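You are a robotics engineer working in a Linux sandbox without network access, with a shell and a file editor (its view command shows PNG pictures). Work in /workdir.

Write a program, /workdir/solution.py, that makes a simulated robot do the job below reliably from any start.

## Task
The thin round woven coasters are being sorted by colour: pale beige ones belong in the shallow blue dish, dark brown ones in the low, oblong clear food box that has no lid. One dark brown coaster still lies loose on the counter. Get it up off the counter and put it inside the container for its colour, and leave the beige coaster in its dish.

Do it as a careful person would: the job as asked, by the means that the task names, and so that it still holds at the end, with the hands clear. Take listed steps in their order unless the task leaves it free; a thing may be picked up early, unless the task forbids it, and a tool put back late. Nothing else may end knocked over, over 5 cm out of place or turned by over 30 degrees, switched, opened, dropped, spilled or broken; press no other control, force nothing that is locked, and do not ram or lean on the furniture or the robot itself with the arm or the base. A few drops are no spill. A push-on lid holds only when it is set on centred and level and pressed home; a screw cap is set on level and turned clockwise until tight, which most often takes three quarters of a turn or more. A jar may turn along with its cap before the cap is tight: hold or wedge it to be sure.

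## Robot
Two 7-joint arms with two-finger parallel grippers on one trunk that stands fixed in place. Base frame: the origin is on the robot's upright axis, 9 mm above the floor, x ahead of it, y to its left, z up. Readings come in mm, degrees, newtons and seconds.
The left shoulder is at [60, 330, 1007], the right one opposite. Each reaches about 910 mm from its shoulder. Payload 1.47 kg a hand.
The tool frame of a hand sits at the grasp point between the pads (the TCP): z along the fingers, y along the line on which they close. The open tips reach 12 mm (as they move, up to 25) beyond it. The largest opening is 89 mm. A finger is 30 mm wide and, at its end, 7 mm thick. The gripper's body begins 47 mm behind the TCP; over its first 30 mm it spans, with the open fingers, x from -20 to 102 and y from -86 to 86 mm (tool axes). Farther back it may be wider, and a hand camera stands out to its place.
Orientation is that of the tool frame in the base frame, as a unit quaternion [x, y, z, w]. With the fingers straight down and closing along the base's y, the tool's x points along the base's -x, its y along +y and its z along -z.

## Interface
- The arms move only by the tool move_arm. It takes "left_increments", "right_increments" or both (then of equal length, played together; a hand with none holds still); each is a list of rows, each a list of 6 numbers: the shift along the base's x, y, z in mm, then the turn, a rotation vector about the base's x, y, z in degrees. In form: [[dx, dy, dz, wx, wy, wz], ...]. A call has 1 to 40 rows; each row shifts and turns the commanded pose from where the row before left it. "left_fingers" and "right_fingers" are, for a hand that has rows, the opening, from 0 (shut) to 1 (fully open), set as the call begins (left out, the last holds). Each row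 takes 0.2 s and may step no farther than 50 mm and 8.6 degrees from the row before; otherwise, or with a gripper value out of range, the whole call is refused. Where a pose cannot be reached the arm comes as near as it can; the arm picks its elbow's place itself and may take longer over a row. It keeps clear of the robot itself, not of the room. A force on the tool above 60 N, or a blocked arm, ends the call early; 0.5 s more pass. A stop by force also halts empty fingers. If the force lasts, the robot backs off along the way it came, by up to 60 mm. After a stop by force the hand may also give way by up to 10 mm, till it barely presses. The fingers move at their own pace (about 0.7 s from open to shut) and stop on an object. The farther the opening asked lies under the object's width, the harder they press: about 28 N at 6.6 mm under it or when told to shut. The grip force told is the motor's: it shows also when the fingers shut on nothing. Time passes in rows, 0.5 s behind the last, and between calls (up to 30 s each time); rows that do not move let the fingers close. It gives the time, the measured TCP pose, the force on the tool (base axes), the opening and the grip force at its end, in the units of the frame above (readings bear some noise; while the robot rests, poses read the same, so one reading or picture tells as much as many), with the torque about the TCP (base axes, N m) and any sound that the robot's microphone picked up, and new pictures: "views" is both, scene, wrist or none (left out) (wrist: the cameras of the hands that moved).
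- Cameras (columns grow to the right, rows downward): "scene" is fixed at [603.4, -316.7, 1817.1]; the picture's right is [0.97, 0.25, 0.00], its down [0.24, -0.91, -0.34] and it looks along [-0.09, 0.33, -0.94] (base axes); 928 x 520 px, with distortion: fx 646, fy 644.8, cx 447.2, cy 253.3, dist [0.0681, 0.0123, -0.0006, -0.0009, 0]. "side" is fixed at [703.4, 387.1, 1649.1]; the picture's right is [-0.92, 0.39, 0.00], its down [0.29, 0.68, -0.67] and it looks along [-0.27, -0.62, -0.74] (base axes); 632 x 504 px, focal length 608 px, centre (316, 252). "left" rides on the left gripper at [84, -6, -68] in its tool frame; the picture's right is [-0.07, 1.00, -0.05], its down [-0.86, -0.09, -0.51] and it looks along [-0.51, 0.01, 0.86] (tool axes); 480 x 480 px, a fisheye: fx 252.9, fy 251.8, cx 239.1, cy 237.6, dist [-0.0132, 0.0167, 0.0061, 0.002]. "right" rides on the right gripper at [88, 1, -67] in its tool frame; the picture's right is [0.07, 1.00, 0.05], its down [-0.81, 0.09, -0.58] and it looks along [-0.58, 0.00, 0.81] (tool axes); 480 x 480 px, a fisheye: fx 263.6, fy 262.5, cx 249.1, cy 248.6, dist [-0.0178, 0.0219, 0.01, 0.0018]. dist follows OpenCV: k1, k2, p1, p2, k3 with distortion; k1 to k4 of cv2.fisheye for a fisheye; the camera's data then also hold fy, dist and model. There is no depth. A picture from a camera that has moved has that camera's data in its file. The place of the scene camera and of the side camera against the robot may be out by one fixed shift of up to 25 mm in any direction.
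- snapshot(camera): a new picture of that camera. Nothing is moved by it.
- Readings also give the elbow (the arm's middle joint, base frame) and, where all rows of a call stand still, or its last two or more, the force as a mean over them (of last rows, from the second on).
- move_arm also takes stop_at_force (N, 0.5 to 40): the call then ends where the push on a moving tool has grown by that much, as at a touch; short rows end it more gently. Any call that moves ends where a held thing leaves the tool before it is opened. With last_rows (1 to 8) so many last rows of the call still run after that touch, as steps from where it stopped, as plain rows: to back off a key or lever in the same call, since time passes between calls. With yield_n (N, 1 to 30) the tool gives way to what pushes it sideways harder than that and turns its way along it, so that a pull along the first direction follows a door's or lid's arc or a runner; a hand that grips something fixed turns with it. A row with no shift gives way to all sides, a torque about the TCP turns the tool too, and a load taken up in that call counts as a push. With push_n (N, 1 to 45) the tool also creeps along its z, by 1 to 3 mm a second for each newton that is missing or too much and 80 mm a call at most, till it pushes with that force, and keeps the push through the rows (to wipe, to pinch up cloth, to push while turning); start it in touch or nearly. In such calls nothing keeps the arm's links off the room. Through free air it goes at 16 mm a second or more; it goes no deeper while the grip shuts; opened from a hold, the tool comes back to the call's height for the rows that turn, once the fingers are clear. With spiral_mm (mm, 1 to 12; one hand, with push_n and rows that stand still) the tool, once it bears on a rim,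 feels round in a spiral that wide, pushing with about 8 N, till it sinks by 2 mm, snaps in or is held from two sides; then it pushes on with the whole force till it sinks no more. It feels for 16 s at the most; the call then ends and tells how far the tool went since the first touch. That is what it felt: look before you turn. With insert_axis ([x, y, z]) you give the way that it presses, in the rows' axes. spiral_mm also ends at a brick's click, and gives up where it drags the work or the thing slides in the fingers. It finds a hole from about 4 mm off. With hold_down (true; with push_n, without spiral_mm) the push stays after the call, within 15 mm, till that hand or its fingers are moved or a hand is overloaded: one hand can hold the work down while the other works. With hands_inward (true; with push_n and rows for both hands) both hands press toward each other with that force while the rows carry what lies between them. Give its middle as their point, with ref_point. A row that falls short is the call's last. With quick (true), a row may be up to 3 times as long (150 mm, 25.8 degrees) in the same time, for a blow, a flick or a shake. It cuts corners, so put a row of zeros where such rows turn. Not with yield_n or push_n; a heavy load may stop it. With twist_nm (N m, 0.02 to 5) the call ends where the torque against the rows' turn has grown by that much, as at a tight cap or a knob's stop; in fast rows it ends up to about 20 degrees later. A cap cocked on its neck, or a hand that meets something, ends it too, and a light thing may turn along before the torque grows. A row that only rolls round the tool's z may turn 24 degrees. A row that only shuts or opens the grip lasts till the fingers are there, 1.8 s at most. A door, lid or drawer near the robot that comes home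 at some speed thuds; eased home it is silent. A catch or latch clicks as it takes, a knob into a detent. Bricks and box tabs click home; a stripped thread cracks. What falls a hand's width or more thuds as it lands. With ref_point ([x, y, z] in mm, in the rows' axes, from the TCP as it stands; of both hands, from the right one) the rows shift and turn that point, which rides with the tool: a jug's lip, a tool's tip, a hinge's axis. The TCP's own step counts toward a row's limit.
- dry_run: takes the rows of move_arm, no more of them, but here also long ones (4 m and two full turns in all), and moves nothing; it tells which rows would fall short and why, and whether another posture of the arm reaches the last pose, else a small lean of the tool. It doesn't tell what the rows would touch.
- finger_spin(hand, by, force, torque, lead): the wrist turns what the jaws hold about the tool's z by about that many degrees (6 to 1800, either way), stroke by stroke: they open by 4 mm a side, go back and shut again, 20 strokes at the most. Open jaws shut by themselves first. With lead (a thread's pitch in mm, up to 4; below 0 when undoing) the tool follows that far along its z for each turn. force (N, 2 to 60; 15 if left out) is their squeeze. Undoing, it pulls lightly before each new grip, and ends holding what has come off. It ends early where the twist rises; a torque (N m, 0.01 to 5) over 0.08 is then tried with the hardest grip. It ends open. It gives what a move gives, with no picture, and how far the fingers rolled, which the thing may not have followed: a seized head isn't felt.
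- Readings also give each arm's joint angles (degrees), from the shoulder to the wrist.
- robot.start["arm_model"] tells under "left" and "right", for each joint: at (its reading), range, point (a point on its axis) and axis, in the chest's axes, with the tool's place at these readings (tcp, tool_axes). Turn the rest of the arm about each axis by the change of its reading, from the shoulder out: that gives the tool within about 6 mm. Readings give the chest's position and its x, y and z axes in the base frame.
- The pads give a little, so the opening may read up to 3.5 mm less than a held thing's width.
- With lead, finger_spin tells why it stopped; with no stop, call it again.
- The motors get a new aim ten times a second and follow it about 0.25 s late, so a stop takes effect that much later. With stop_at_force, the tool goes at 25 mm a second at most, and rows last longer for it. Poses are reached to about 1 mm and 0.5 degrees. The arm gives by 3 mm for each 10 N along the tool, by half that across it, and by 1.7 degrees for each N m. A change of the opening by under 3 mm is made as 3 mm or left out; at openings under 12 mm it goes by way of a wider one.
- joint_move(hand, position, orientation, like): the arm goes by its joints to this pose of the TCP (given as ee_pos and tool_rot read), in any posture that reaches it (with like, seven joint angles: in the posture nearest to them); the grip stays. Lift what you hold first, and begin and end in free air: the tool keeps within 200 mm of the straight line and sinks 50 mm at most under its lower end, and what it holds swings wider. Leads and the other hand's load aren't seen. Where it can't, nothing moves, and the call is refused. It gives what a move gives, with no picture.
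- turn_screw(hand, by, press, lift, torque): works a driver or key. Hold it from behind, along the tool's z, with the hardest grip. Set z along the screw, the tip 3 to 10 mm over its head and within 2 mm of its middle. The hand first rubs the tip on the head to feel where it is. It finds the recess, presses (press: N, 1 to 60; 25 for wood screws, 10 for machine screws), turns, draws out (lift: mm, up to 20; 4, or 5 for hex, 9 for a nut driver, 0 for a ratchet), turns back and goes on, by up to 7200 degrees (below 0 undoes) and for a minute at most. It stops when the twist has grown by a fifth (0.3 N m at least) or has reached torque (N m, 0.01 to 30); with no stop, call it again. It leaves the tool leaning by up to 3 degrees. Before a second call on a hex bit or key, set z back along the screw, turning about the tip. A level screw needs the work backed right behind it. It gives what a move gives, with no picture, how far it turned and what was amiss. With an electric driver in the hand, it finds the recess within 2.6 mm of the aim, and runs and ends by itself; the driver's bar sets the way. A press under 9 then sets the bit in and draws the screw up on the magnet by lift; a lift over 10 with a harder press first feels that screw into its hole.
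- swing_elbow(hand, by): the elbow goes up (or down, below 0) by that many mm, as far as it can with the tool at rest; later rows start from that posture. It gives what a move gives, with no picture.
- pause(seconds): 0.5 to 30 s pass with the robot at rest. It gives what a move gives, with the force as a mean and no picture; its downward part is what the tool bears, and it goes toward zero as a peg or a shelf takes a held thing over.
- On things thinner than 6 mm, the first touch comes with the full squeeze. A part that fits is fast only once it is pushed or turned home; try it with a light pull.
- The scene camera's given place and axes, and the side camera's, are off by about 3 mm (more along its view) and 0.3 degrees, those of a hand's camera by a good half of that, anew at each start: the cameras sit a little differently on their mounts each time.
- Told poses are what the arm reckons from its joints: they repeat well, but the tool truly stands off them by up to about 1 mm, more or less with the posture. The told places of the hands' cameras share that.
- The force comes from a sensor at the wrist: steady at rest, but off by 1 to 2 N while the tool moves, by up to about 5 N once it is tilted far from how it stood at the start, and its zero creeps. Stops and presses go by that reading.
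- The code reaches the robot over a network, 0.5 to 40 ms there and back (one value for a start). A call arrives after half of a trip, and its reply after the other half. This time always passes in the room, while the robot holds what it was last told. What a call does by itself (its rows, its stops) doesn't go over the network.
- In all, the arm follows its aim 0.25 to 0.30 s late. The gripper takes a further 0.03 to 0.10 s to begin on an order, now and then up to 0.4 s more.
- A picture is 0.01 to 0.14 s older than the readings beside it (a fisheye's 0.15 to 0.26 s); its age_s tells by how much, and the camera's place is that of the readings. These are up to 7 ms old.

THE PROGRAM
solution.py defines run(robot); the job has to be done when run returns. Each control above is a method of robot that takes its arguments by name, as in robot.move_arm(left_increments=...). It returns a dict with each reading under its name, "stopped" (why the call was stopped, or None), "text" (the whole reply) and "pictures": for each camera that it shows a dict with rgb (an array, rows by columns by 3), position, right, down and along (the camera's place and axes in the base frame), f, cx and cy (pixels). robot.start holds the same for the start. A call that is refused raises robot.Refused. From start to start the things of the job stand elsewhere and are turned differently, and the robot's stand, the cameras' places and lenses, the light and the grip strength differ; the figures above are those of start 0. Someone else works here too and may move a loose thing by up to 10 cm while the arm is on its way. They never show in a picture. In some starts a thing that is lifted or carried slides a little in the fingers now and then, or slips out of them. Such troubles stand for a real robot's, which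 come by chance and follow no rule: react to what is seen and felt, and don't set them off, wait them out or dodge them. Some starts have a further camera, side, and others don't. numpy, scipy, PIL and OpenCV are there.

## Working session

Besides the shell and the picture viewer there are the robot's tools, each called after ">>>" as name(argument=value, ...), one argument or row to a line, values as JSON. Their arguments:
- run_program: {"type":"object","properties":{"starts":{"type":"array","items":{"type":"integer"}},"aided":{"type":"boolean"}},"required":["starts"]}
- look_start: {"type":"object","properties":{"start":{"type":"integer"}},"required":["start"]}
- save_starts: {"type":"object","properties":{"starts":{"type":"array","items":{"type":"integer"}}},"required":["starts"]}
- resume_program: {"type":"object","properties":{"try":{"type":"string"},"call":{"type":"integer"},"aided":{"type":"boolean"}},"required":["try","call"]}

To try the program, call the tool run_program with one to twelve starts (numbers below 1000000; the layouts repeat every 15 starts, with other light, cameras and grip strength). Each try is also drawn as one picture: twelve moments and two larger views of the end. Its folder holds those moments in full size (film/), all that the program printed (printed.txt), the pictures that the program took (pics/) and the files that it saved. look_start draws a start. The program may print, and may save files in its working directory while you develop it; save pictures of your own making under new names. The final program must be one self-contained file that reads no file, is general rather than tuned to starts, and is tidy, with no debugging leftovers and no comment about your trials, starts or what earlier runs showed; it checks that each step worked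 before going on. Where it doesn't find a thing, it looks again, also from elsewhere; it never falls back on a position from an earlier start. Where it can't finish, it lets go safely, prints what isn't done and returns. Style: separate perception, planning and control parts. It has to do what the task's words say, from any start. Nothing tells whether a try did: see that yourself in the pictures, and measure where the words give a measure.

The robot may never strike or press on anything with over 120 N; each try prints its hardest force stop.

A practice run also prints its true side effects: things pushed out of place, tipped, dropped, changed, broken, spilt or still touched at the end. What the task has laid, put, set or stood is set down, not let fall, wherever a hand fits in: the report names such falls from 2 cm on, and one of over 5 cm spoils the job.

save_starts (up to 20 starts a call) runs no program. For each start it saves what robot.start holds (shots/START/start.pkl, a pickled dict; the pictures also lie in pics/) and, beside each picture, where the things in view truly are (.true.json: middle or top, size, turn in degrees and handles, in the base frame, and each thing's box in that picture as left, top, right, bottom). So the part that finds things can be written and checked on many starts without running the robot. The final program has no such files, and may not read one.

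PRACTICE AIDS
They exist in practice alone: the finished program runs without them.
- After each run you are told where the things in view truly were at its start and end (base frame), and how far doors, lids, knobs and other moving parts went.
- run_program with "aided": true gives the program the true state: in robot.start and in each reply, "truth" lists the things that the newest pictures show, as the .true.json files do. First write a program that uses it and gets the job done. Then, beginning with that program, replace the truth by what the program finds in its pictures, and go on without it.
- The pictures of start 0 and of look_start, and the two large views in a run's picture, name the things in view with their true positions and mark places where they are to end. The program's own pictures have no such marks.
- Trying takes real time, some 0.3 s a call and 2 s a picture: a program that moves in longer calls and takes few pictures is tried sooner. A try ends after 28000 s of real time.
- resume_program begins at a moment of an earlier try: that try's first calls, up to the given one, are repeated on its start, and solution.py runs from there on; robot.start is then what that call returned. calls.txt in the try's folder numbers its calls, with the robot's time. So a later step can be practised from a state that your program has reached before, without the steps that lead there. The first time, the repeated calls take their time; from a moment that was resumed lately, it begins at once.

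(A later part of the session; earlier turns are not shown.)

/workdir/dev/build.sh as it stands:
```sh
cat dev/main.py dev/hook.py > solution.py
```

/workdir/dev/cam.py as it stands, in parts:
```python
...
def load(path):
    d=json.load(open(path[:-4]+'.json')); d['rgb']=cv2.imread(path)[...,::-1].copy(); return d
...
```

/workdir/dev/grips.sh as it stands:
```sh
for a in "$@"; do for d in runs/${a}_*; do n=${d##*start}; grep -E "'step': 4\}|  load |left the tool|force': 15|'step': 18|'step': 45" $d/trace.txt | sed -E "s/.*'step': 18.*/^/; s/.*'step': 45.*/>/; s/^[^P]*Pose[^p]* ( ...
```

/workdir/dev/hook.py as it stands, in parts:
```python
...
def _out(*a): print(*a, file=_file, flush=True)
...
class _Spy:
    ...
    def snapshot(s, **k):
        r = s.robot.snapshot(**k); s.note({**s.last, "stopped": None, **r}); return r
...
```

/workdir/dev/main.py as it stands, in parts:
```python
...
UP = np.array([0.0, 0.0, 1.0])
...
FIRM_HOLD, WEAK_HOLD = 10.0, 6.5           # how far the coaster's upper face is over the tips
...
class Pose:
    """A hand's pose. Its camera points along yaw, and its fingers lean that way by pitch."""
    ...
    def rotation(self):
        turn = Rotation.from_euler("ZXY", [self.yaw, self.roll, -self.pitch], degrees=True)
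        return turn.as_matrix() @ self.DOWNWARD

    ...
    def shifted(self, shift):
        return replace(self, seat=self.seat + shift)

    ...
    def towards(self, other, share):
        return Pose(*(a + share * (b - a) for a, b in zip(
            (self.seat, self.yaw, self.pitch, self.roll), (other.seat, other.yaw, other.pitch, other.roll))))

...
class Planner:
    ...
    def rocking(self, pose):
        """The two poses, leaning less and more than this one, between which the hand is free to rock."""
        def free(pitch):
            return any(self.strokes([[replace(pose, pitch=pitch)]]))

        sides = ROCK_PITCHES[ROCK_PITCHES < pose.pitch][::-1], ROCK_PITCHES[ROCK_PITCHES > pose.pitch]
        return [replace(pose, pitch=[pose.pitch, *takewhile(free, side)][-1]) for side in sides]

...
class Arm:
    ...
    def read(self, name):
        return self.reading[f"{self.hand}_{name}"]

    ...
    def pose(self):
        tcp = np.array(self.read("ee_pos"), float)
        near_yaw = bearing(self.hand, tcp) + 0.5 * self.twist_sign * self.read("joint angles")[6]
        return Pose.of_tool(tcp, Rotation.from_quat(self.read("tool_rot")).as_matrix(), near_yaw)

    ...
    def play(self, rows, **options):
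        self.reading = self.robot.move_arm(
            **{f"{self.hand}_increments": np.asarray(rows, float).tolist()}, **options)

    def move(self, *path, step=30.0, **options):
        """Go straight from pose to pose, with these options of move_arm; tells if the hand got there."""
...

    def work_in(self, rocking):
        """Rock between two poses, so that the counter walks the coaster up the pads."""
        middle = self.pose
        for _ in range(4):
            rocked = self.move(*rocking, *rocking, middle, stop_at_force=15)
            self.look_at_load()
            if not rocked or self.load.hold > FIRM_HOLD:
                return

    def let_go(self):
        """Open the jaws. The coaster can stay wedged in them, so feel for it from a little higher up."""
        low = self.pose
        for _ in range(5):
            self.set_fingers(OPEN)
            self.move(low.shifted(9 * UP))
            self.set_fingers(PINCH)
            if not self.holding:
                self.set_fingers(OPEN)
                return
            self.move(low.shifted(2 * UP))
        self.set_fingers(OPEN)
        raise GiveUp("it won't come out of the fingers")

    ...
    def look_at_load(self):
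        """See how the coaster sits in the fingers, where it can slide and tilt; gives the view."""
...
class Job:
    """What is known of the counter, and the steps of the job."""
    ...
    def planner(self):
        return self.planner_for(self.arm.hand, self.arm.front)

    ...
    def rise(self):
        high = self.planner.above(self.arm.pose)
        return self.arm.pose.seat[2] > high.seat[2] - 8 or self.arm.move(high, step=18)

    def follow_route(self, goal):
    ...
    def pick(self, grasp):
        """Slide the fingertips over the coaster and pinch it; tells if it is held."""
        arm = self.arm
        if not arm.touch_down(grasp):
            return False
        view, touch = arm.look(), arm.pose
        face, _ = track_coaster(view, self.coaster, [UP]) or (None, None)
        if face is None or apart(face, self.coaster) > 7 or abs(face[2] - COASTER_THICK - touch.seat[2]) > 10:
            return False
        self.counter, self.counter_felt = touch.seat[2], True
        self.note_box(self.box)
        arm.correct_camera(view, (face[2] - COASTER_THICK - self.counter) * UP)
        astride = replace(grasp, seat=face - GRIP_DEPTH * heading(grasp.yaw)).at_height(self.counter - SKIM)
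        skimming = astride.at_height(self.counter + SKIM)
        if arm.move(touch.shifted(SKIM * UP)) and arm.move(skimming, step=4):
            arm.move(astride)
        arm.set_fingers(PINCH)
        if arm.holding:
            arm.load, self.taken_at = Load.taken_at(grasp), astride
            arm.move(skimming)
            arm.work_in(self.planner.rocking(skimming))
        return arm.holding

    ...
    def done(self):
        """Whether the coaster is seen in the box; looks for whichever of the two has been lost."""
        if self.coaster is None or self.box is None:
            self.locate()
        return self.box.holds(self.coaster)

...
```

```bash
cd /workdir && python3 - <<'E'
import pickle,numpy as np
for s in (201,198):
    L=pickle.load(open(f'runs/042_start{s}/log.pkl','rb'))
    print(s)
    for r in L: print(r['time'], r['left_joint angles'], r['left_elbow'], r['left_ee_pos'])
E
sed -n 14,40p runs/042_start201/calls.txt | cut -c1-250
```

```text
201
13.2 [-10.6, -56.9, 6.6, 143.6, 14.5, 38.7, -10.6] [-152.1, 283.8, 1211.1] [429.0, 329.7, 1225.9]
13.2 [-10.6, -56.9, 6.6, 143.6, 14.5, 38.7, -10.6] [-152.1, 283.8, 1211.1] [429.0, 329.7, 1225.9]
13.2 [-10.6, -56.9, 6.6, 143.6, 14.5, 38.7, -10.6] [-152.1, 283.8, 1211.1] [429.0, 329.7, 1225.9]
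13.2 [-10.6, -56.9, 6.6, 143.6, 14.5, 38.7, -10.6] [-152.1, 283.8, 1211.1] [429.0, 329.7, 1225.9]
22.2 [1.2, 24.6, 30.7, 82.5, -15.0, 61.4, 8.3] [222.1, 300.0, 1254.9] [646.2, 57.2, 1028.5]
24.6 [-13.9, -1.0, 24.8, 112.6, 0.7, 53.2, -0.8] [107.0, 319.0, 1301.1] [582.2, 227.7, 1027.3]
28.0 [0.3, 26.0, 16.4, 76.5, -22.1, 77.4, 88.3] [232.9, 313.9, 1248.1] [667.9, 254.4, 1017.7]
34.2 [-1.4, 28.5, 17.4, 86.3, -25.3, 66.8, 93.4] [244.0, 319.1, 1241.1] [668.2, 255.5, 935.8]
46.5 [2.2, 27.1, 17.0, 87.7, -25.0, 67.1, 96.6] [238.1, 308.0, 1244.9] [654.9, 221.9, 938.1]
52.3 [3.1, 27.5, 16.0, 87.0, -24.2, 67.5, 96.4] [239.1, 305.9, 1244.1] [655.4, 220.0, 937.4]
57.4 [3.5, 27.3, 15.3, 87.3, -23.9, 67.4, 95.7] [238.0, 304.9, 1244.1] [654.4, 221.6, 936.6]
74.7 [-10.2, -1.6, 21.5, 112.9, 0.4, 53.3, 0.2] [103.9, 317.9, 1301.0] [579.3, 225.2, 1029.8]
77.8 [-0.8, 30.3, 14.7, 69.1, -11.7, 79.2, 60.6] [252.2, 318.8, 1234.1] [682.8, 246.3, 1016.7]
84.3 [-2.8, 31.6, 16.1, 81.1, -13.6, 66.2, 62.5] [257.0, 325.0, 1230.0] [683.7, 245.7, 933.5]
95.8 [0.2, 26.8, 14.8, 87.7, -12.5, 64.1, 65.4] [237.0, 315.9, 1246.0] [658.4, 220.4, 936.7]
100.0 [1.8, 26.5, 13.0, 88.2, -11.9, 63.3, 65.3] [236.2, 313.0, 1245.9] [658.2, 219.2, 935.1]
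104.3 [0.7, 27.0, 14.2, 87.6, -12.0, 64.0, 65.2] [238.2, 315.1, 1245.0] [658.5, 219.9, 934.3]
108.5 [2.0, 26.9, 12.5, 87.6, -11.0, 64.0, 64.6] [237.9, 311.9, 1245.0] [658.0, 219.7, 934.2]
125.5 [-4.1, -1.8, 15.5, 113.4, 0.4, 53.4, -0.1] [101.8, 318.9, 1300.9] [577.5, 224.4, 1028.6]
127.7 [-7.8, 20.0, 21.5, 89.7, 4.0, 54.7, -34.0] [208.0, 330.8, 1265.0] [681.1, 182.5, 1020.4]
134.2 [-7.8, 23.9, 21.0, 98.3, 4.0, 42.6, -36.4] [224.0, 333.0, 1255.1] [681.2, 184.1, 936.6]
147.4 [-11.9, 18.1, 22.4, 106.1, 7.4, 40.7, -41.0] [198.9, 339.0, 1270.1] [656.1, 208.6, 938.6]
152.6 [-12.3, 18.1, 22.8, 106.1, 7.3, 40.9, -40.7] [198.1, 338.9, 1270.1] [654.9, 209.4, 938.3]
157.9 [-13.4, 18.3, 24.3, 106.3, 5.3, 40.3, -39.2] [198.9, 341.0, 1270.0] [655.6, 208.2, 938.1]
163.1 [-13.7, 18.4, 24.4, 106.4, 6.5, 40.3, -39.7] [199.2, 341.9, 1269.9] [655.5, 208.3, 937.5]
179.5 [-10.7, -2.2, 21.5, 113.5, 0.8, 53.8, -0.4] [100.9, 318.3, 1301.9] [575.6, 229.4, 1029.1]
183.8 [-11.2, -57.0, 7.1, 143.5, 15.1, 38.8, -11.4] [-152.3, 281.0, 1210.1] [429.1, 329.2, 1226.0]
183.8 [-11.2, -57.0, 7.1, 143.5, 15.1, 38.8, -11.4] [-152.3, 281.0, 1210.1] [429.1, 329.2, 1226.0]
183.8 [-11.2, -57.0, 7.1, 143.5, 15.1, 38.8, -11.4] [-152.3, 281.0, 1210.1] [429.1, 329.2, 1226.0]
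183.8 [-11.2, -57.0, 7.1, 143.5, 15.1, 38.8, -11.4] [-152.3, 281.0, 1210.1] [429.1, 329.2, 1226.0]
191.1 [-0.1, 24.7, 32.3, 82.6, -15.7, 61.6, 9.2] [223.0, 302.0, 1254.9] [646.2, 58.5, 1029.6]
194.9 [-15.6, -1.5, 26.8, 113.0, 1.2, 53.2, -1.0] [104.1, 317.9, 1301.0] [579.3, 223.5, 1027.9]
200.5 [-1.2, 28.8, 20.5, 71.4, -23.7, 86.6, 110.0] [244.1, 315.9, 1240.1] [651.2, 255.6, 1020.1]
206.8 [-1.4, 29.9, 18.9, 83.1, -25.0, 74.0, 113.9] [249.9, 318.0, 1235.9] [652.2, 253.6, 936.0]
219.2 [2.7, 32.0, 18.4, 79.3, -24.6, 76.5, 116.4] [256.1, 304.1, 1228.8] [652.2, 218.3, 938.6]
224.1 [1.8, 32.5, 19.9, 79.1, -25.4, 76.8, 116.7] [258.0, 306.0, 1227.9] [652.3, 216.7, 937.0]
229.2 [2.2, 32.5, 19.4, 79.1, -25.3, 76.8, 117.0] [258.0, 305.0, 1228.0] [652.3, 217.5, 936.3]
234.4 [-8.6, 25.4, 31.4, 80.5, -20.3, 69.5, 63.0] [227.8, 328.2, 1253.1] [670.2, 185.8, 1022.4]
234.4 [-8.6, 25.4, 31.4, 80.5, -20.3, 69.5, 63.0] [227.8, 328.2, 1253.1] [670.2, 185.8, 1022.4]
239.3 [14.7, 49.3, 25.8, 48.7, -28.3, 76.2, 73.7] [299.1, 242.9, 1162.1] [715.3, 36.0, 977.6]
251.2 [-12.8, 26.2, 48.2, 85.9, -23.2, 61.8, 13.5] [225.0, 328.0, 1253.8] [637.1, 64.5, 1028.3]
198
13.2 [-4.8, -56.7, 3.1, 143.9, 6.5, 37.9, -4.7] [-155.0, 309.1, 1212.0] [428.7, 329.7, 1226.0]
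13.2 [-4.8, -56.7, 3.1, 143.9, 6.5, 37.9, -4.7] [-155.0, 309.1, 1212.0] [428.7, 329.7, 1226.0]
13.2 [-4.8, -56.7, 3.1, 143.9, 6.5, 37.9, -4.7] [-155.0, 309.1, 1212.0] [428.7, 329.7, 1226.0]
13.2 [-4.8, -56.7, 3.1, 143.9, 6.5, 37.9, -4.7] [-155.0, 309.1, 1212.0] [428.7, 329.7, 1226.0]
20.6 [10.0, 17.6, 24.9, 91.0, -9.3, 58.1, 5.5] [188.0, 285.1, 1272.1] [590.9, 9.9, 1027.1]
23.3 [-5.0, -13.1, 11.6, 125.4, 3.7, 52.7, -3.1] [44.8, 317.9, 1304.0] [524.4, 268.5, 1024.9]
27.2 [-1.7, 13.8, 11.5, 94.0, 6.2, 67.8, -62.5] [179.9, 323.1, 1278.8] [614.4, 215.8, 1012.9]
33.3 [-1.8, 16.4, 11.7, 104.5, 7.0, 54.5, -64.8] [192.2, 322.9, 1274.0] [611.9, 213.8, 929.8]
46.9 [-5.9, 13.0, 12.0, 108.3, 8.2, 54.2, -68.7] [176.0, 331.1, 1281.1] [600.6, 249.2, 934.0]
64.1 [-6.8, -13.8, 13.3, 126.3, 4.1, 51.9, -3.1] [40.9, 316.0, 1304.0] [523.0, 268.9, 1023.9]
66.8 [-1.4, 21.6, 15.3, 82.5, -5.8, 77.0, -33.1] [214.9, 320.0, 1260.9] [629.8, 223.1, 1009.5]
73.1 [-1.7, 23.4, 14.9, 93.6, -6.6, 63.8, -33.2] [223.1, 320.9, 1256.0] [629.3, 222.6, 927.2]
85.0 [-5.9, 17.7, 16.1, 101.4, -5.4, 61.2, -36.3] [198.2, 330.1, 1270.8] [606.0, 248.9, 930.3]
89.9 [-6.9, 18.4, 17.5, 100.6, -5.9, 62.1, -35.9] [201.0, 331.0, 1269.2] [605.8, 247.7, 928.9]
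94.9 [-10.8, 18.8, 21.9, 100.8, -7.6, 62.1, -34.6] [202.0, 337.1, 1268.9] [605.1, 248.1, 928.0]
98.2 [-10.6, 19.4, 22.2, 99.9, -8.9, 63.3, -33.9] [204.0, 336.9, 1267.0] [605.7, 248.6, 928.0]
102.0 [1.3, 17.9, 21.4, 90.0, -8.2, 63.1, 8.5] [196.0, 307.8, 1271.0] [630.8, 131.5, 1017.3]
102.0 [1.3, 17.9, 21.4, 90.0, -8.2, 63.1, 8.5] [196.0, 307.8, 1271.0] [630.8, 131.5, 1017.3]
105.4 [19.6, 41.3, 20.2, 61.6, -17.2, 70.2, 22.7] [271.0, 236.1, 1195.0] [658.4, -22.1, 972.8]
115.4 [8.1, 15.4, 25.8, 94.5, -8.4, 56.5, 5.4] [179.1, 290.1, 1277.0] [584.3, 19.0, 1024.2]
14 32.1 s move_arm
15 34.2 s move_arm
16 34.5 s snapshot
17 35.4 s move_arm
18 38.0 s move_arm
19 38.8 s move_arm
20 40.4 s move_arm
21 41.1 s move_arm
22 45.7 s move_arm
23 46.5 s move_arm
24 46.8 s snapshot
25 51.5 s move_arm
26 52.3 s move_arm
27 52.6 s snapshot
28 57.4 s move_arm
29 57.7 s snapshot
30 59.5 s move_arm
31 60.3 s move_arm
32 61.1 s move_arm
33 65.0 s move_arm
34 66.3 s move_arm
35 67.2 s move_arm
36 68.7 s move_arm
37 70.3 s move_arm
38 71.9 s move_arm
39 74.7 s move_arm
40 75.0 s snapshot
```

```bash
cd /workdir && cat > dev/lag.py <<'E'

def _carry_out(s):
    s.done(); arm = s.arm
    at = replace(arm.pose, pitch=15.0, roll=0.0).shifted(10 * UP)
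    for dyaw in (0, 70):
        at = replace(at, yaw=at.yaw + dyaw)
        arm.move(at)
        for _ in range(3): arm.play(np.zeros((5, 6)))
        base = arm.pose
        _out("LAG base", base.seat - at.seat)
        def go(a, b, deg):
            n = int(np.ceil(max(abs(b.pitch - a.pitch) / deg, np.linalg.norm(b.seat - a.seat) / (2.2 * deg))))
            ps = [a.towards(b, k / n) for k in range(n + 1)]
            arm.play([np.r_[q.tcp - p.tcp, Rotation.from_matrix(q.rotation @ p.rotation.T).as_rotvec(degrees=True)] for p, q in zip(ps, ps[1:])])
            errs = [np.r_[arm.pose.seat - b.seat - (base.seat - at.seat), arm.pose.pitch - b.pitch]]
            for _ in range(3):
                arm.play(np.zeros((1, 6))); errs.append(np.r_[arm.pose.seat - b.seat - (base.seat - at.seat), arm.pose.pitch - b.pitch])
            _out("LAG", dyaw, deg, f"p{a.pitch:.0f}->{b.pitch:.0f} dz{b.seat[2]-a.seat[2]:.0f}", *errs)
        for deg in (8, 4, 2):
            hi = replace(at, pitch=45.0); up = at.shifted(80 * UP)
            for a, b in ((at, hi), (hi, at), (at, up), (up, at)): go(a, b, deg)
    _out(arm.reading["text"])
Job.carry_out = _carry_out
E
cat dev/main.py dev/hook.py dev/lag.py > solution.py
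```

```text
(no output)
```

>>> run_program(
  starts=[201,203],
  aided=true,
)

```text
start 201: the program ran to its end; ended at 162 s after 116 calls; force stops 0; side effects: none; picture: runs/043_start201/film.png
truly, at the start (base frame, mm): woven coaster middle [653.0, 214.0, 924.0], turned -168.0 degrees; foodbox top [706.0, 35.0, 925.0], turned -52.0 degrees; food box middle [706.0, 35.0, 953.0], turned -52.0 degrees
truly, at the end (base frame, mm): woven coaster middle [653.0, 214.0, 924.0], turned -168.0 degrees; foodbox top [706.0, 35.0, 925.0], turned -52.0 degrees; woven coaster middle [656.0, 488.0, 934.0], turned -84.0 degrees; shallow dish middle [656.0, 488.0, 936.0], turned -84.0 degrees
Not done properly: the dark coaster lies in the food box, but it slipped and fell in.

start 203: the program ran to its end; ended at 161 s after 117 calls; force stops 0; side effects: none; picture: runs/043_start203/film.png
truly, at the start (base frame, mm): woven coaster middle [642.0, 152.0, 919.0], turned -29.0 degrees; foodbox top [693.0, -129.0, 920.0], turned -59.0 degrees; food box middle [693.0, -129.0, 948.0], turned -59.0 degrees
truly, at the end (base frame, mm): woven coaster middle [642.0, 152.0, 919.0], turned -29.0 degrees; foodbox top [693.0, -129.0, 920.0], turned -59.0 degrees; food box middle [693.0, -129.0, 948.0], turned -59.0 degrees
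Not done properly: the dark coaster lies in the food box, but it slipped and fell in.
```

```bash
cd /workdir && grep -h LAG runs/043*/trace.txt; tail -25 runs/043_start201/trace.txt | cut -c1-200
```

```text
LAG base [-0.  -0.5  0.1]
LAG 0 8 p15->45 dz0 [ 0.2  0.7  0.2 -0.1] [ 0.2  0.2  0.1 -0.2] [ 0.3  0.2  0.  -0.2] [ 0.2  0.2  0.1 -0.2]
LAG 0 8 p45->15 dz0 [ 0.4  0.2 -0.2 -0.1] [ 0.2  0.4  0.3 -0.1] [ 0.2  0.4  0.2 -0.1] [ 0.2  0.4  0.3 -0.1]
LAG 0 8 p15->15 dz80 [ 0.1  0.5 -0.2 -0.2] [ 0.1  0.3  0.2 -0.1] [-0.   0.3  0.2 -0.1] [-0.   0.3  0.2 -0.1]
LAG 0 8 p15->15 dz-80 [-0.1  0.6 -0.5 -0.2] [ 0.3  0.4  0.2 -0.1] [ 0.3  0.5  0.1 -0.1] [ 0.3  0.4  0.1 -0.1]
LAG 0 4 p15->45 dz0 [-0.1  0.1  0.2 -0.4] [-0.1  0.2  0.1 -0.4] [-0.1  0.2  0.  -0.4] [-0.1  0.2  0.  -0.4]
LAG 0 4 p45->15 dz0 [-0.3  0.1  0.2 -0.2] [-0.4  0.3  0.3 -0.2] [-0.4  0.3  0.3 -0.2] [-0.4  0.3  0.3 -0.2]
LAG 0 4 p15->15 dz80 [ 0.2 -0.3 -0.  -0.2] [ 0.1 -0.2 -0.  -0.2] [ 0.1 -0.3 -0.  -0.2] [ 0.1 -0.3 -0.  -0.2]
LAG 0 4 p15->15 dz-80 [ 0.  -0.2  0.1 -0.2] [ 0.1 -0.1  0.5 -0.2] [ 0.1 -0.1  0.5 -0.2] [ 0.1 -0.1  0.5 -0.2]
LAG 0 2 p15->45 dz0 [ 0.4  0.2  0.3 -0.3] [ 0.5  0.3  0.3 -0.3] [ 0.5  0.3  0.3 -0.3] [ 0.5  0.3  0.3 -0.3]
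LAG 0 2 p45->15 dz0 [-0.   0.3  0.1 -0.1] [-0.   0.3  0.5  0. ] [-0.   0.3  0.4  0. ] [0.1 0.3 0.4 0. ]
LAG 0 2 p15->15 dz80 [ 0.3 -0.1  0.1  0. ] [ 0.3 -0.1 -0.1  0. ] [ 0.2 -0.1  0.   0. ] [ 0.3 -0.1  0.   0. ]
LAG 0 2 p15->15 dz-80 [-0.  -0.2 -0.1  0. ] [ 0.2 -0.2 -0.1  0. ] [ 0.2 -0.2 -0.1  0. ] [ 0.2 -0.2 -0.1  0. ]
LAG base [0.1 0.1 0.2]
LAG 70 8 p15->45 dz0 [ 0.2  0.6  0.1 -0.3] [ 0.   0.4 -0.  -0.4] [ 0.   0.4 -0.  -0.4] [ 0.   0.4 -0.  -0.4]
LAG 70 8 p45->15 dz0 [0.1 0.2 0.5 0. ] [ 0.2  0.2 -0.   0. ] [0.2 0.2 0.1 0. ] [0.2 0.2 0.1 0. ]
LAG 70 8 p15->15 dz80 [ 0.1  0.  -0.3  0. ] [-0.1  0.   0.1  0. ] [-0.1  0.  -0.   0. ] [-0.1  0.  -0.   0. ]
LAG 70 8 p15->15 dz-80 [0.2 0.3 0.1 0. ] [0.2 0.2 0.2 0. ] [0.3 0.2 0.2 0. ] [0.2 0.2 0.2 0. ]
LAG 70 4 p15->45 dz0 [ 0.4  0.1  0.2 -0.3] [ 0.6  0.3  0.2 -0.2] [ 0.6  0.3  0.2 -0.2] [ 0.6  0.3  0.2 -0.2]
LAG 70 4 p45->15 dz0 [ 0.4 -0.2  0.9 -0.3] [ 0.4  0.   0.7 -0.4] [ 0.4 -0.1  0.7 -0.4] [ 0.4  0.   0.7 -0.4]
LAG 70 4 p15->15 dz80 [ 0.3  0.1 -0.  -0.4] [ 0.3  0.3  0.2 -0.4] [ 0.3  0.3  0.2 -0.4] [ 0.3  0.3  0.2 -0.4]
LAG 70 4 p15->15 dz-80 [-0.2  0.3  0.4 -0.4] [-0.4  0.3  0.1 -0.4] [-0.3  0.3 -0.  -0.4] [-0.3  0.3 -0.  -0.4]
LAG 70 2 p15->45 dz0 [ 0.4 -0.6  0.3 -0.2] [ 0.4 -0.4  0.2 -0.2] [ 0.4 -0.4  0.3 -0.2] [ 0.4 -0.4  0.3 -0.2]
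LAG 70 2 p45->15 dz0 [ 0.2  0.1  0.1 -0.4] [ 0.3  0.1  0.1 -0.4] [ 0.3  0.1  0.  -0.3] [ 0.2  0.   0.1 -0.4]
LAG 70 2 p15->15 dz80 [-0.4  0.1  0.3 -0.4] [-0.4  0.2  0.1 -0.4] [-0.4  0.2  0.2 -0.4] [-0.4  0.2  0.1 -0.3]
LAG 70 2 p15->15 dz-80 [-0.2  0.2  0.3 -0.3] [-0.2  0.   0.4 -0.3] [-0.2  0.   0.5 -0.4] [-0.2  0.   0.5 -0.4]
LAG base [-1.1 -0.1 -0.7]
LAG 0 8 p15->45 dz0 [ 0.8  0.1  0.8 -0. ] [ 0.8  0.3  0.7 -0. ] [ 0.8  0.2  0.7 -0. ] [ 0.8  0.3  0.8 -0. ]
LAG 0 8 p45->15 dz0 [0.2 1.  0.8 0.2] [0.4 0.8 0.6 0.2] [0.4 0.8 0.7 0.3] [0.4 0.8 0.6 0.2]
LAG 0 8 p15->15 dz80 [ 0.4 -0.5  0.5  0. ] [ 0.2 -0.4  0.3  0. ] [ 0.2 -0.4  0.3  0. ] [ 0.3 -0.4  0.3  0. ]
LAG 0 8 p15->15 dz-80 [0.2 0.2 0.8 0.1] [ 0.5 -0.3  0.2  0. ] [ 0.5 -0.2  0.3  0. ] [ 0.5 -0.2  0.3  0. ]
LAG 0 4 p15->45 dz0 [0.7 0.2 1.7 0.2] [0.7 0.3 0.5 0.3] [0.7 0.3 0.6 0.3] [0.7 0.3 0.6 0.3]
LAG 0 4 p45->15 dz0 [1.  0.4 1.  0.4] [ 0.9 -0.   1.   0.2] [ 0.8 -0.   1.   0.2] [ 0.9 -0.   1.   0.2]
LAG 0 4 p15->15 dz80 [ 0.3 -0.2  0.3  0.2] [ 0.2 -0.4  0.4  0.2] [ 0.2 -0.4  0.4  0.2] [ 0.2 -0.4  0.4  0.2]
LAG 0 4 p15->15 dz-80 [ 1.  -0.   1.1  0.2] [0.8 0.2 1.2 0.2] [0.8 0.2 1.2 0.2] [0.8 0.2 1.2 0.2]
LAG 0 2 p15->45 dz0 [0.7 1.1 0.8 0.1] [ 0.8  0.9  0.5 -0. ] [ 0.8  0.9  0.5 -0. ] [ 0.8  0.9  0.5 -0. ]
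LAG 0 2 p45->15 dz0 [0.4 0.3 1.4 0.3] [0.4 0.  1.  0.2] [0.4 0.  1.1 0.2] [0.4 0.  1.  0.2]
LAG 0 2 p15->15 dz80 [0.9 0.3 0.1 0.2] [0.7 0.3 0.4 0.2] [0.7 0.3 0.4 0.2] [0.7 0.3 0.4 0.2]
LAG 0 2 p15->15 dz-80 [ 0.7 -0.   0.4  0.2] [0.5 0.  0.6 0.2] [0.5 0.  0.5 0.2] [0.6 0.  0.5 0.2]
LAG base [ 0.3  0.2 -0.3]
LAG 70 8 p15->45 dz0 [-0.8 -0.1  0.4 -0.3] [-0.7 -0.1  0.3 -0.3] [-0.7 -0.1  0.4 -0.3] [-0.7 -0.1  0.4 -0.3]
LAG 70 8 p45->15 dz0 [-0.1 -0.1  0.1 -0.1] [-0.3 -0.1  0.1 -0.1] [-0.2 -0.1  0.  -0.1] [-0.2 -0.1  0.  -0.1]
LAG 70 8 p15->15 dz80 [ -1.4  -0.6 -54.9   0.1] [ -1.1  -1.  -55.4   0.1] [ -1.2  -1.  -55.3   0.1] [ -1.1  -1.1 -55.3   0.1]
LAG 70 8 p15->15 dz-80 [ -0.8  -0.6 -55.   -0. ] [ -0.9  -0.5 -55.3  -0. ] [ -0.9  -0.5 -55.4  -0. ] [ -0.9  -0.5 -55.3  -0. ]
LAG 70 4 p15->45 dz0 [ -0.8  -0.7 -54.5  -0.2] [ -0.6  -1.  -55.   -0.2] [ -0.7  -1.  -54.9  -0.2] [ -0.7  -0.9 -55.   -0.2]
LAG 70 4 p45->15 dz0 [ -0.6  -1.  -55.1   0.1] [ -1.   -0.8 -55.5   0.1] [ -1.   -0.8 -55.4   0.1] [ -1.   -0.8 -55.4   0.1]
LAG 70 4 p15->15 dz80 [ -1.6  -1.1 -55.6   0.1] [ -1.7  -1.3 -55.3   0.1] [ -1.7  -1.3 -55.3   0.1] [ -1.7  -1.3 -55.3   0.1]
LAG 70 4 p15->15 dz-80 [ -1.4  -1.2 -55.    0.1] [ -1.5  -1.3 -55.1   0.1] [ -1.5  -1.3 -55.1   0.1] [ -1.5  -1.3 -55.1   0.1]
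LAG 70 2 p15->45 dz0 [ -1.3  -0.8 -55.    0. ] [ -1.1  -0.9 -54.9  -0.1] [ -1.1  -0.9 -55.   -0.1] [ -1.1  -0.9 -55.   -0.1]
LAG 70 2 p45->15 dz0 [ -1.2  -1.  -54.8  -0. ] [ -0.9  -0.8 -55.2  -0. ] [ -0.9  -0.8 -55.1  -0. ] [ -0.9  -0.8 -55.1  -0. ]
LAG 70 2 p15->15 dz80 [ -0.7  -0.7 -55.3  -0. ] [ -0.9  -0.7 -55.5  -0. ] [ -0.9  -0.7 -55.5  -0. ] [ -0.9  -0.7 -55.5  -0. ]
LAG 70 2 p15->15 dz-80 [ -0.6  -0.4 -55.3  -0. ] [ -0.8  -0.3 -55.3  -0. ] [ -0.7  -0.3 -55.3  -0. ] [ -0.8  -0.3 -55.3  -0. ]
LAG 70 2 p15->15 dz80 [-0.4  0.1  0.3 -0.4] [-0.4  0.2  0.1 -0.4] [-0.4  0.2  0.2 -0.4] [-0.4  0.2  0.1 -0.3]
LAG 70 2 p15->15 dz-80 [-0.2  0.2  0.3 -0.3] [-0.2  0.   0.4 -0.3] [-0.2  0.   0.5 -0.4] [-0.2  0.   0.5 -0.4]
time: 159.0
left_ee_pos: [576.2, 240.6, 1038.3]
left_tool_rot: [0.864, 0.487, 0.111, -0.062]
left_ft_force: [0.2, -0.1, -0.2]
left_mean force: [0.1, -0.01, -0.15]
left_ft_torque: [0.0, 0.03, 0.01]
left_width: 89.0
left_finger_force: 0.0
left_joint angles: [-6.6, 5.5, 23.4, 101.0, -17.3, 70.9, 80.7]
left_elbow: [138.0, 317.9, 1293.9]
right_ee_pos: [428.7, -330.4, 1226.2]
right_tool_rot: [0.887, -0.001, 0.461, 0.0]
right_ft_force: [-0.3, 0.1, -0.3]
right_mean force: [-0.38, 0.17, -0.26]
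right_ft_torque: [-0.06, -0.07, 0.0]
right_width: 89.0
right_finger_force: 0.0
right_joint angles: [-20.9, -58.2, 12.4, 142.7, 27.1, 41.8, -20.2]
right_elbow: [-143.1, -240.0, 1205.2]
left joints allow a turn about the tool's z of: [260.0, -90.0]
chest position: [0.0, 0.1, 1006.9]
chest axes: [[1.0, 0.0, 0.0], [0.0, 1.0, 0.0], [0.0, 0.0, 1.0]]
 162.4 move (Pose[ 430.  330. 1207.] y0 p55 r0) -> True [0.00s]
```

```bash
cd /workdir && grep -n "44.6\|45.8" runs/039_start159/calls.txt; grep -n "84.1\|85.4" runs/039_start164/calls.txt; cat > solution.py <<'E'
def run(robot):
    print(robot.start["text"][:900])
    for c in ("left", "right", "scene"):
        r = robot.snapshot(camera=c)
    print(r.get("truth"))
    print(robot.pause(seconds=1)["text"][:900])
E
```

```text
26:26 44.6 s move_arm
27:27 45.8 s move_arm
55:55 84.1 s move_arm
56:56 85.4 s move_arm
```

>>> resume_program(
  try="039_start159",
  call=26,
  aided=true,
)

```text
start 159: the program ran to its end; ended at 46 s after 4 calls; force stops 0; side effects: coaster is still touched; picture: runs/044_start159/film.png
truly, at the start (base frame, mm): woven coaster middle [779.0, 96.0, 932.0], turned -124.0 degrees; foodbox top [641.0, -143.0, 933.0], turned -150.0 degrees; food box middle [641.0, -143.0, 962.0], turned -150.0 degrees
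truly, at the end (base frame, mm): woven coaster middle [640.0, -140.0, 976.0], turned 155.0 degrees; foodbox top [641.0, -143.0, 933.0], turned -150.0 degrees; food box middle [641.0, -143.0, 962.0], turned -150.0 degrees; tall plastic tub middle [952.0, 7.0, 1065.0], turned -146.0 degrees; storage box middle [1007.0, -305.0, 1034.0], turned -93.0 degrees; tall tub lid middle [952.0, 7.0, 1206.0], turned -146.0 degrees; annatto tub middle [1013.0, -210.0, 1173.0], turned -93.0 degrees; storage box lid middle [1007.0, -305.0, 1143.0], turned -93.0 degrees; annatto tub lid middle [1013.0, -210.0, 1201.0], turned -93.0 degrees
truly, parts that move: blender pulse button slides from 0 (shut) to 4 (open) mm: -0 at the start, -0 to -0 on the way, -0 at the end
s: [428.8, -329.5, 1226.2]
right_tool_rot: [0.888, 0.001, 0.46, -0.001]
right_ft_force: [-0.3, 1.3, 0.0]
right_ft_torque: [-0.1, -0.02, -0.16]
right_width: 88.7
right_finger_force: 0.1
right_joint angles: [-5.7, -56.5, 3.6, 143.6, 8.0, 38.2, -6.1]
right_elbow: [-154.0, -305.1, 1213.0]
left joints allow a turn about the tool's z of: [160.0, -210.0]
chest position: [-0.3, 0.1, 1006.9]
chest axes: [[1.0, 0.0, 0.0002], [0.0, 1.0, -0.0001], [-0.0002, 0.0001, 1.0]]
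[{'name': 'woven coaster', 'centre': [640.0, -140.0, 980.0], 'size': [90.0, 90.0, 6.0], 'yaw': 155.0, 'tilt': 11, 'foot_top_z': [965.0, 995.0]}, {'name': 'foodbox', 'top': [641.0, -143.0, 933.0], 'size': [154.0, 104.0], 'yaw': -150.0}, {'name': 'food box', 'centre': [641.0, -143.0, 962.0], 'size': [160.0, 110.0, 65.0], 'yaw': -150.0, 'tilt': 0, 'foot_top_z': [929.0, 994.0]}, {'name': 'tall plastic tub', 'centre': [952.0, 7.0, 1065.0], 'size': [216.0, 205.0, 272.0], 'yaw': -146.0, 'tilt': 0, 'foot_top_z': [929.0, 1202.0]}, {'name': 'storage box', 'centre': [1007.0, -305.0, 1034.0], 'size': [320.0, 200.0, 210.0], 'yaw': -93.0, 'tilt': 0, 'foot_top_z': [929.0, 1139.0]}, {'name': 'tall tub lid', 'centre': [952.0, 7.0, 1206.0], 'size': [232.0, 232.0, 8.0], 'yaw': -146.0, 'tilt': 0, 'foot_top_z': [1202.0, 1210.0]}, {'name': 'annatto tub', 'centre': [1013.0, -210.0, 1173.0], 'size': [124.0, 118.0, 50.0], 'yaw': -93.0, 'tilt': 0, 'foot_top_z': [1147.0, 1198.0]}, {'name': 'storage box lid', 'centre': [1007.0, -305.0, 1143.0], 'size': [336.0, 216.0, 8.0], 'yaw': -93.0, 'tilt': 0, 'foot_top_z': [1139.0, 1147.0]}, {'name': 'annatto tub lid', 'centre': [1013.0, -210.0, 1201.0], 'size': [130.0, 130.0, 6.0], 'yaw': -93.0, 'tilt': 0, 'foot_top_z': [1198.0, 1204.0]}]
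time: 46.2
left_ee_pos: [644.7, -148.6, 991.2]
left_tool_rot: [0.852, -0.486, 0.17, 0.09]
left_ft_force: [0.0, 0.2, 0.1]
left_mean force: [0.05, 0.22, 0.07]
left_ft_torque: [-0.02, 0.0, 0.0]
left_width: 88.4
left_finger_force: 26.1
left_joint angles: [34.0, 45.6, 6.3, 54.4, 3.4, 59.2, -23.0]
left_elbow: [260.9, 187.9, 1175.0]
right_ee_pos: [429.1, -329.6, 1226.2]
right_tool_rot: [0.888, 0.001, 0.46, -0.001]
right_ft_force: [-0.3, 1.1, 0.0]
right_mean force: [-0.28, 1.18, -0.01]
right_ft_torque: [-0.09, -0.03, -0.14]
right_width: 88.7
right_finger_force: 0.1
right_joint angles: [-5.8, -56.5, 3.6, 143.6, 8.0, 38.2, -6.1]
right_elbow: [-154.0, -305.1, 1213.0]
chest position: [-0.1, 0.0, 1006.9]
chest axes: [[1.0, 0.0, 0.0], [0.0, 1.0, 0.0], [0.0, 0.0, 1.0]]
```

>>> resume_program(
  try="039_start164",
  call=55,
  aided=true,
)

```text
start 164: the program ran to its end; ended at 86 s after 4 calls; force stops 0; side effects: coaster is still touched; picture: runs/045_start164/film.png
truly, at the start (base frame, mm): woven coaster middle [641.0, 94.0, 931.0], turned 95.0 degrees; foodbox top [729.0, -178.0, 932.0], turned 30.0 degrees
truly, at the end (base frame, mm): woven coaster middle [735.0, -174.0, 969.0], turned -25.0 degrees; foodbox top [729.0, -178.0, 932.0], turned 30.0 degrees; food box middle [729.0, -178.0, 961.0], turned 30.0 degrees; storage box middle [972.0, -299.0, 1033.0], turned -97.0 degrees; annatto tub middle [983.0, -205.0, 1172.0], turned -97.0 degrees; storage box lid middle [972.0, -299.0, 1142.0], turned -97.0 degrees; annatto tub lid middle [983.0, -205.0, 1200.0], turned -97.0 degrees; tall plastic tub middle [1038.0, -7.0, 1065.0], turned -150.0 degrees; tall tub lid middle [1038.0, -7.0, 1205.0], turned -150.0 degrees
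8.7, -182.3, 990.4]
right_tool_rot: [0.86, -0.498, 0.107, 0.005]
right_ft_force: [0.0, 0.0, 1.3]
right_ft_torque: [0.02, 0.03, -0.01]
right_width: 88.1
right_finger_force: 21.6
right_joint angles: [20.0, 41.8, -8.8, 56.5, -3.1, 73.6, 74.7]
right_elbow: [283.2, -257.8, 1191.2]
right joints allow a turn about the tool's z of: [110.0, -260.0]
chest position: [-0.3, 0.3, 1007.1]
chest axes: [[1.0, -0.0001, 0.0003], [0.0001, 1.0, -0.0001], [-0.0003, 0.0001, 1.0]]
[{'name': 'woven coaster', 'centre': [736.0, -174.0, 973.0], 'size': [90.0, 90.0, 6.0], 'yaw': -25.0, 'tilt': 13, 'foot_top_z': [956.0, 990.0]}, {'name': 'foodbox', 'top': [729.0, -178.0, 932.0], 'size': [154.0, 104.0], 'yaw': 30.0}, {'name': 'food box', 'centre': [729.0, -178.0, 961.0], 'size': [160.0, 110.0, 65.0], 'yaw': 30.0, 'tilt': 0, 'foot_top_z': [928.0, 993.0]}, {'name': 'storage box', 'centre': [972.0, -299.0, 1033.0], 'size': [320.0, 200.0, 210.0], 'yaw': -97.0, 'tilt': 0, 'foot_top_z': [928.0, 1138.0]}, {'name': 'annatto tub', 'centre': [983.0, -205.0, 1172.0], 'size': [124.0, 118.0, 50.0], 'yaw': -97.0, 'tilt': 0, 'foot_top_z': [1146.0, 1197.0]}, {'name': 'storage box lid', 'centre': [972.0, -299.0, 1142.0], 'size': [336.0, 216.0, 8.0], 'yaw': -97.0, 'tilt': 0, 'foot_top_z': [1138.0, 1146.0]}, {'name': 'annatto tub lid', 'centre': [983.0, -205.0, 1200.0], 'size': [130.0, 130.0, 6.0], 'yaw': -97.0, 'tilt': 0, 'foot_top_z': [1197.0, 1203.0]}, {'name': 'tall plastic tub', 'centre': [1038.0, -7.0, 1065.0], 'size': [216.0, 205.0, 272.0], 'yaw': -150.0, 'tilt': 0, 'foot_top_z': [928.0, 1201.0]}, {'name': 'tall tub lid', 'centre': [1038.0, -7.0, 1205.0], 'size': [232.0, 232.0, 8.0], 'yaw': -150.0, 'tilt': 0, 'foot_top_z': [1201.0, 1209.0]}]
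time: 85.7
left_ee_pos: [428.7, 330.4, 1226.0]
left_tool_rot: [0.887, -0.001, 0.462, 0.0]
left_ft_force: [0.5, -0.1, 0.1]
left_mean force: [0.55, -0.02, 0.15]
left_ft_torque: [0.04, 0.0, 0.0]
left_width: 88.8
left_finger_force: 0.1
left_joint angles: [-18.9, -57.9, 11.3, 143.0, 24.9, 41.0, -18.8]
left_elbow: [-146.0, 249.1, 1206.1]
right_ee_pos: [738.2, -182.7, 986.1]
right_tool_rot: [0.86, -0.499, 0.104, 0.007]
right_ft_force: [-0.2, -0.2, -0.4]
right_mean force: [-0.05, -0.31, -0.27]
right_ft_torque: [0.02, -0.03, 0.01]
right_width: 88.1
right_finger_force: 21.2
right_joint angles: [20.0, 42.0, -8.8, 56.7, -3.1, 73.6, 74.7]
right_elbow: [282.9, -257.9, 1190.0]
chest position: [0.0, 0.3, 1007.1]
chest axes: [[1.0, 0.0, 0.0], [0.0, 1.0, 0.0], [0.0, 0.0, 1.0]]
```

```bash
cd /workdir && grep -v "true \|LAG" runs/043_start203/trace.txt | cut -c1-400 | sed -n 14,24p; grep -h "STOP\|REACH" runs/*/trace.txt | sed -E 's/row [0-9]+//; s/\[\(.*//; s/(left|right) hand//; s/[0-9.]+/N/g' | cut -c1-200 | sort | uniq -c | sort -rn | head -20; grep -rh "commanded pose now li" runs/*/printed.txt | head -2 | cut -c1-400
```

```text
  24.6 survey  -> True [3.20s]
  25.9 move (Pose[ 579.6  103.2 1018.1] y40 p15 r0) -> True [0.00s]
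  92.3 move (Pose[ 579.6  103.2 1018.1] y110 p15 r0) -> True [0.00s]
       REACH time: 106.0
left_ee_pos: [428.8, 329.7, 1225.3]
left_tool_rot: [0.887, -0.001, 0.462, 0.001]
left_ft_force: [-0.4, -0.1, -0.4]
left_ft_torque: [0.0, -0.08, 0.01]
left_width: 88.7
left_finger_force: 0.1
left_joint angles: [8.6, -57.0, -5.5, 143.9, -11.4, 38.1, 8.4]
    332        STOP stopped in  (): the force on the tool changed by as much as was asked; the commanded pose now li 
    116        STOP stopped in  (): the force on the tool changed by as much as was asked; the commanded pose now l 
     49        STOP stopped in  (): the held thing left the tool; the commanded pose is now the measured one 
     29        STOP stopped in  (): the force on the tool changed by as much as was asked; the commanded pose now  
     23        STOP stopped in  (): the force on the tool changed by as much as was asked; the commanded pose now lies on the row's line, as far a
     18        STOP stopped in  (): the force on the tool changed by as much as was asked; the commanded pose now lies on the row's line, as far 
     12        REACH time: N
      1        STOP stopped in  (): the held thing left the tool; the commanded pose is now the measured one
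      1        STOP stopped in  (): the force on the tool changed by as much as was asked; the commanded pose now lies on the row's line, as far
touch t 7.4 p [600.2, 222.7, 941.5] F [0.1, -0.1, 0.6] w 88.8 g 0.1 q [40.5, 19.5, -33.7, 99.9, 12.0, 64.2, -86.7] stopped in row 10 (left hand): the force on the tool changed by as much as was asked; the commanded pose now lies on the row's line, as far along as the tool got
touch t 25.2 p [601.1, 241.5, 941.7] F [-0.2, 0.0, 1.0] w 88.5 g 0.6 q [37.3, 18.6, -32.0, 100.5, 10.9, 64.0, -88.5] stopped in row 11 (left hand): the force on the tool changed by as much as was asked; the commanded pose now lies on the row's line, as far along as the tool got
```

```bash
cd /workdir && python3 - <<'E'
s=open('dev/main.py').read()
def sub(old,new):
    global s
    assert s.count(old)==1,(s.count(old),old)
    s=s.replace(old,new)
def between(a,b,new):
    global s
    s=s[:s.index(a)]+new+s[s.index(b):]
between('    def work_in(self, rocking):','    def let_go(self):','''    def work_in(self, pose, rocking):
        """Rock about a pose on the counter, whose push on the coaster's edges walks it up the pads."""
        for _ in range(4):
            rocked = self.move(pose, *rocking, *rocking, pose, pose.shifted(8 * UP), stop_at_force=25)
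            self.look_at_load()
            if not (rocked and self.holding) or self.load.hold > FIRM_HOLD:
                return

''')
sub('''            arm.move(skimming)
            arm.work_in(self.planner.rocking(skimming))
''','''            arm.move(skimming)
            arm.work_in(skimming, self.planner.rocking(skimming))
''')
sub('''        return self.arm.pose.seat[2] > high.seat[2] - 8 or self.arm.move(high, step=18)
''','''        if self.arm.pose.seat[2] < high.seat[2] - 8:
            self.arm.move(high, step=18)
        return self.arm.pose.seat[2] >= high.seat[2] - 8
''')
open('dev/main.py','w').write(s)
open('dev/grips.sh','w').write(r'''for a in "$@"; do for d in runs/${a}_*; do n=${d##*start}; grep -E "'step': 4\}|  load |left the tool|force': 25|'step': 18|'step': 45" $d/trace.txt | sed -E "s/.*'step': 18.*/^/; s/.*'step': 45.*/>/; s/^[^P]*Pose[^p]* p-?[0-9]+ [^p]* p(-?[0-9]+) [^p]* p(-?[0-9]+) .*force': 25. -> (.).*/(\1..\2\3)/; s/.* (p-?[0-9]+) r.*/| \1/; s/.*load .* tilt ([^.]*).* hold ([^ ]*). w.*/\2@\1/; s/.*left the tool.*/SLIP/" | tr '\n' ' ' | sed "s#^#L$((n%15)) ${d#runs/} #"; echo; done; done | sort -V
''')
E
sh dev/build.sh
```

```text
(no output)
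```

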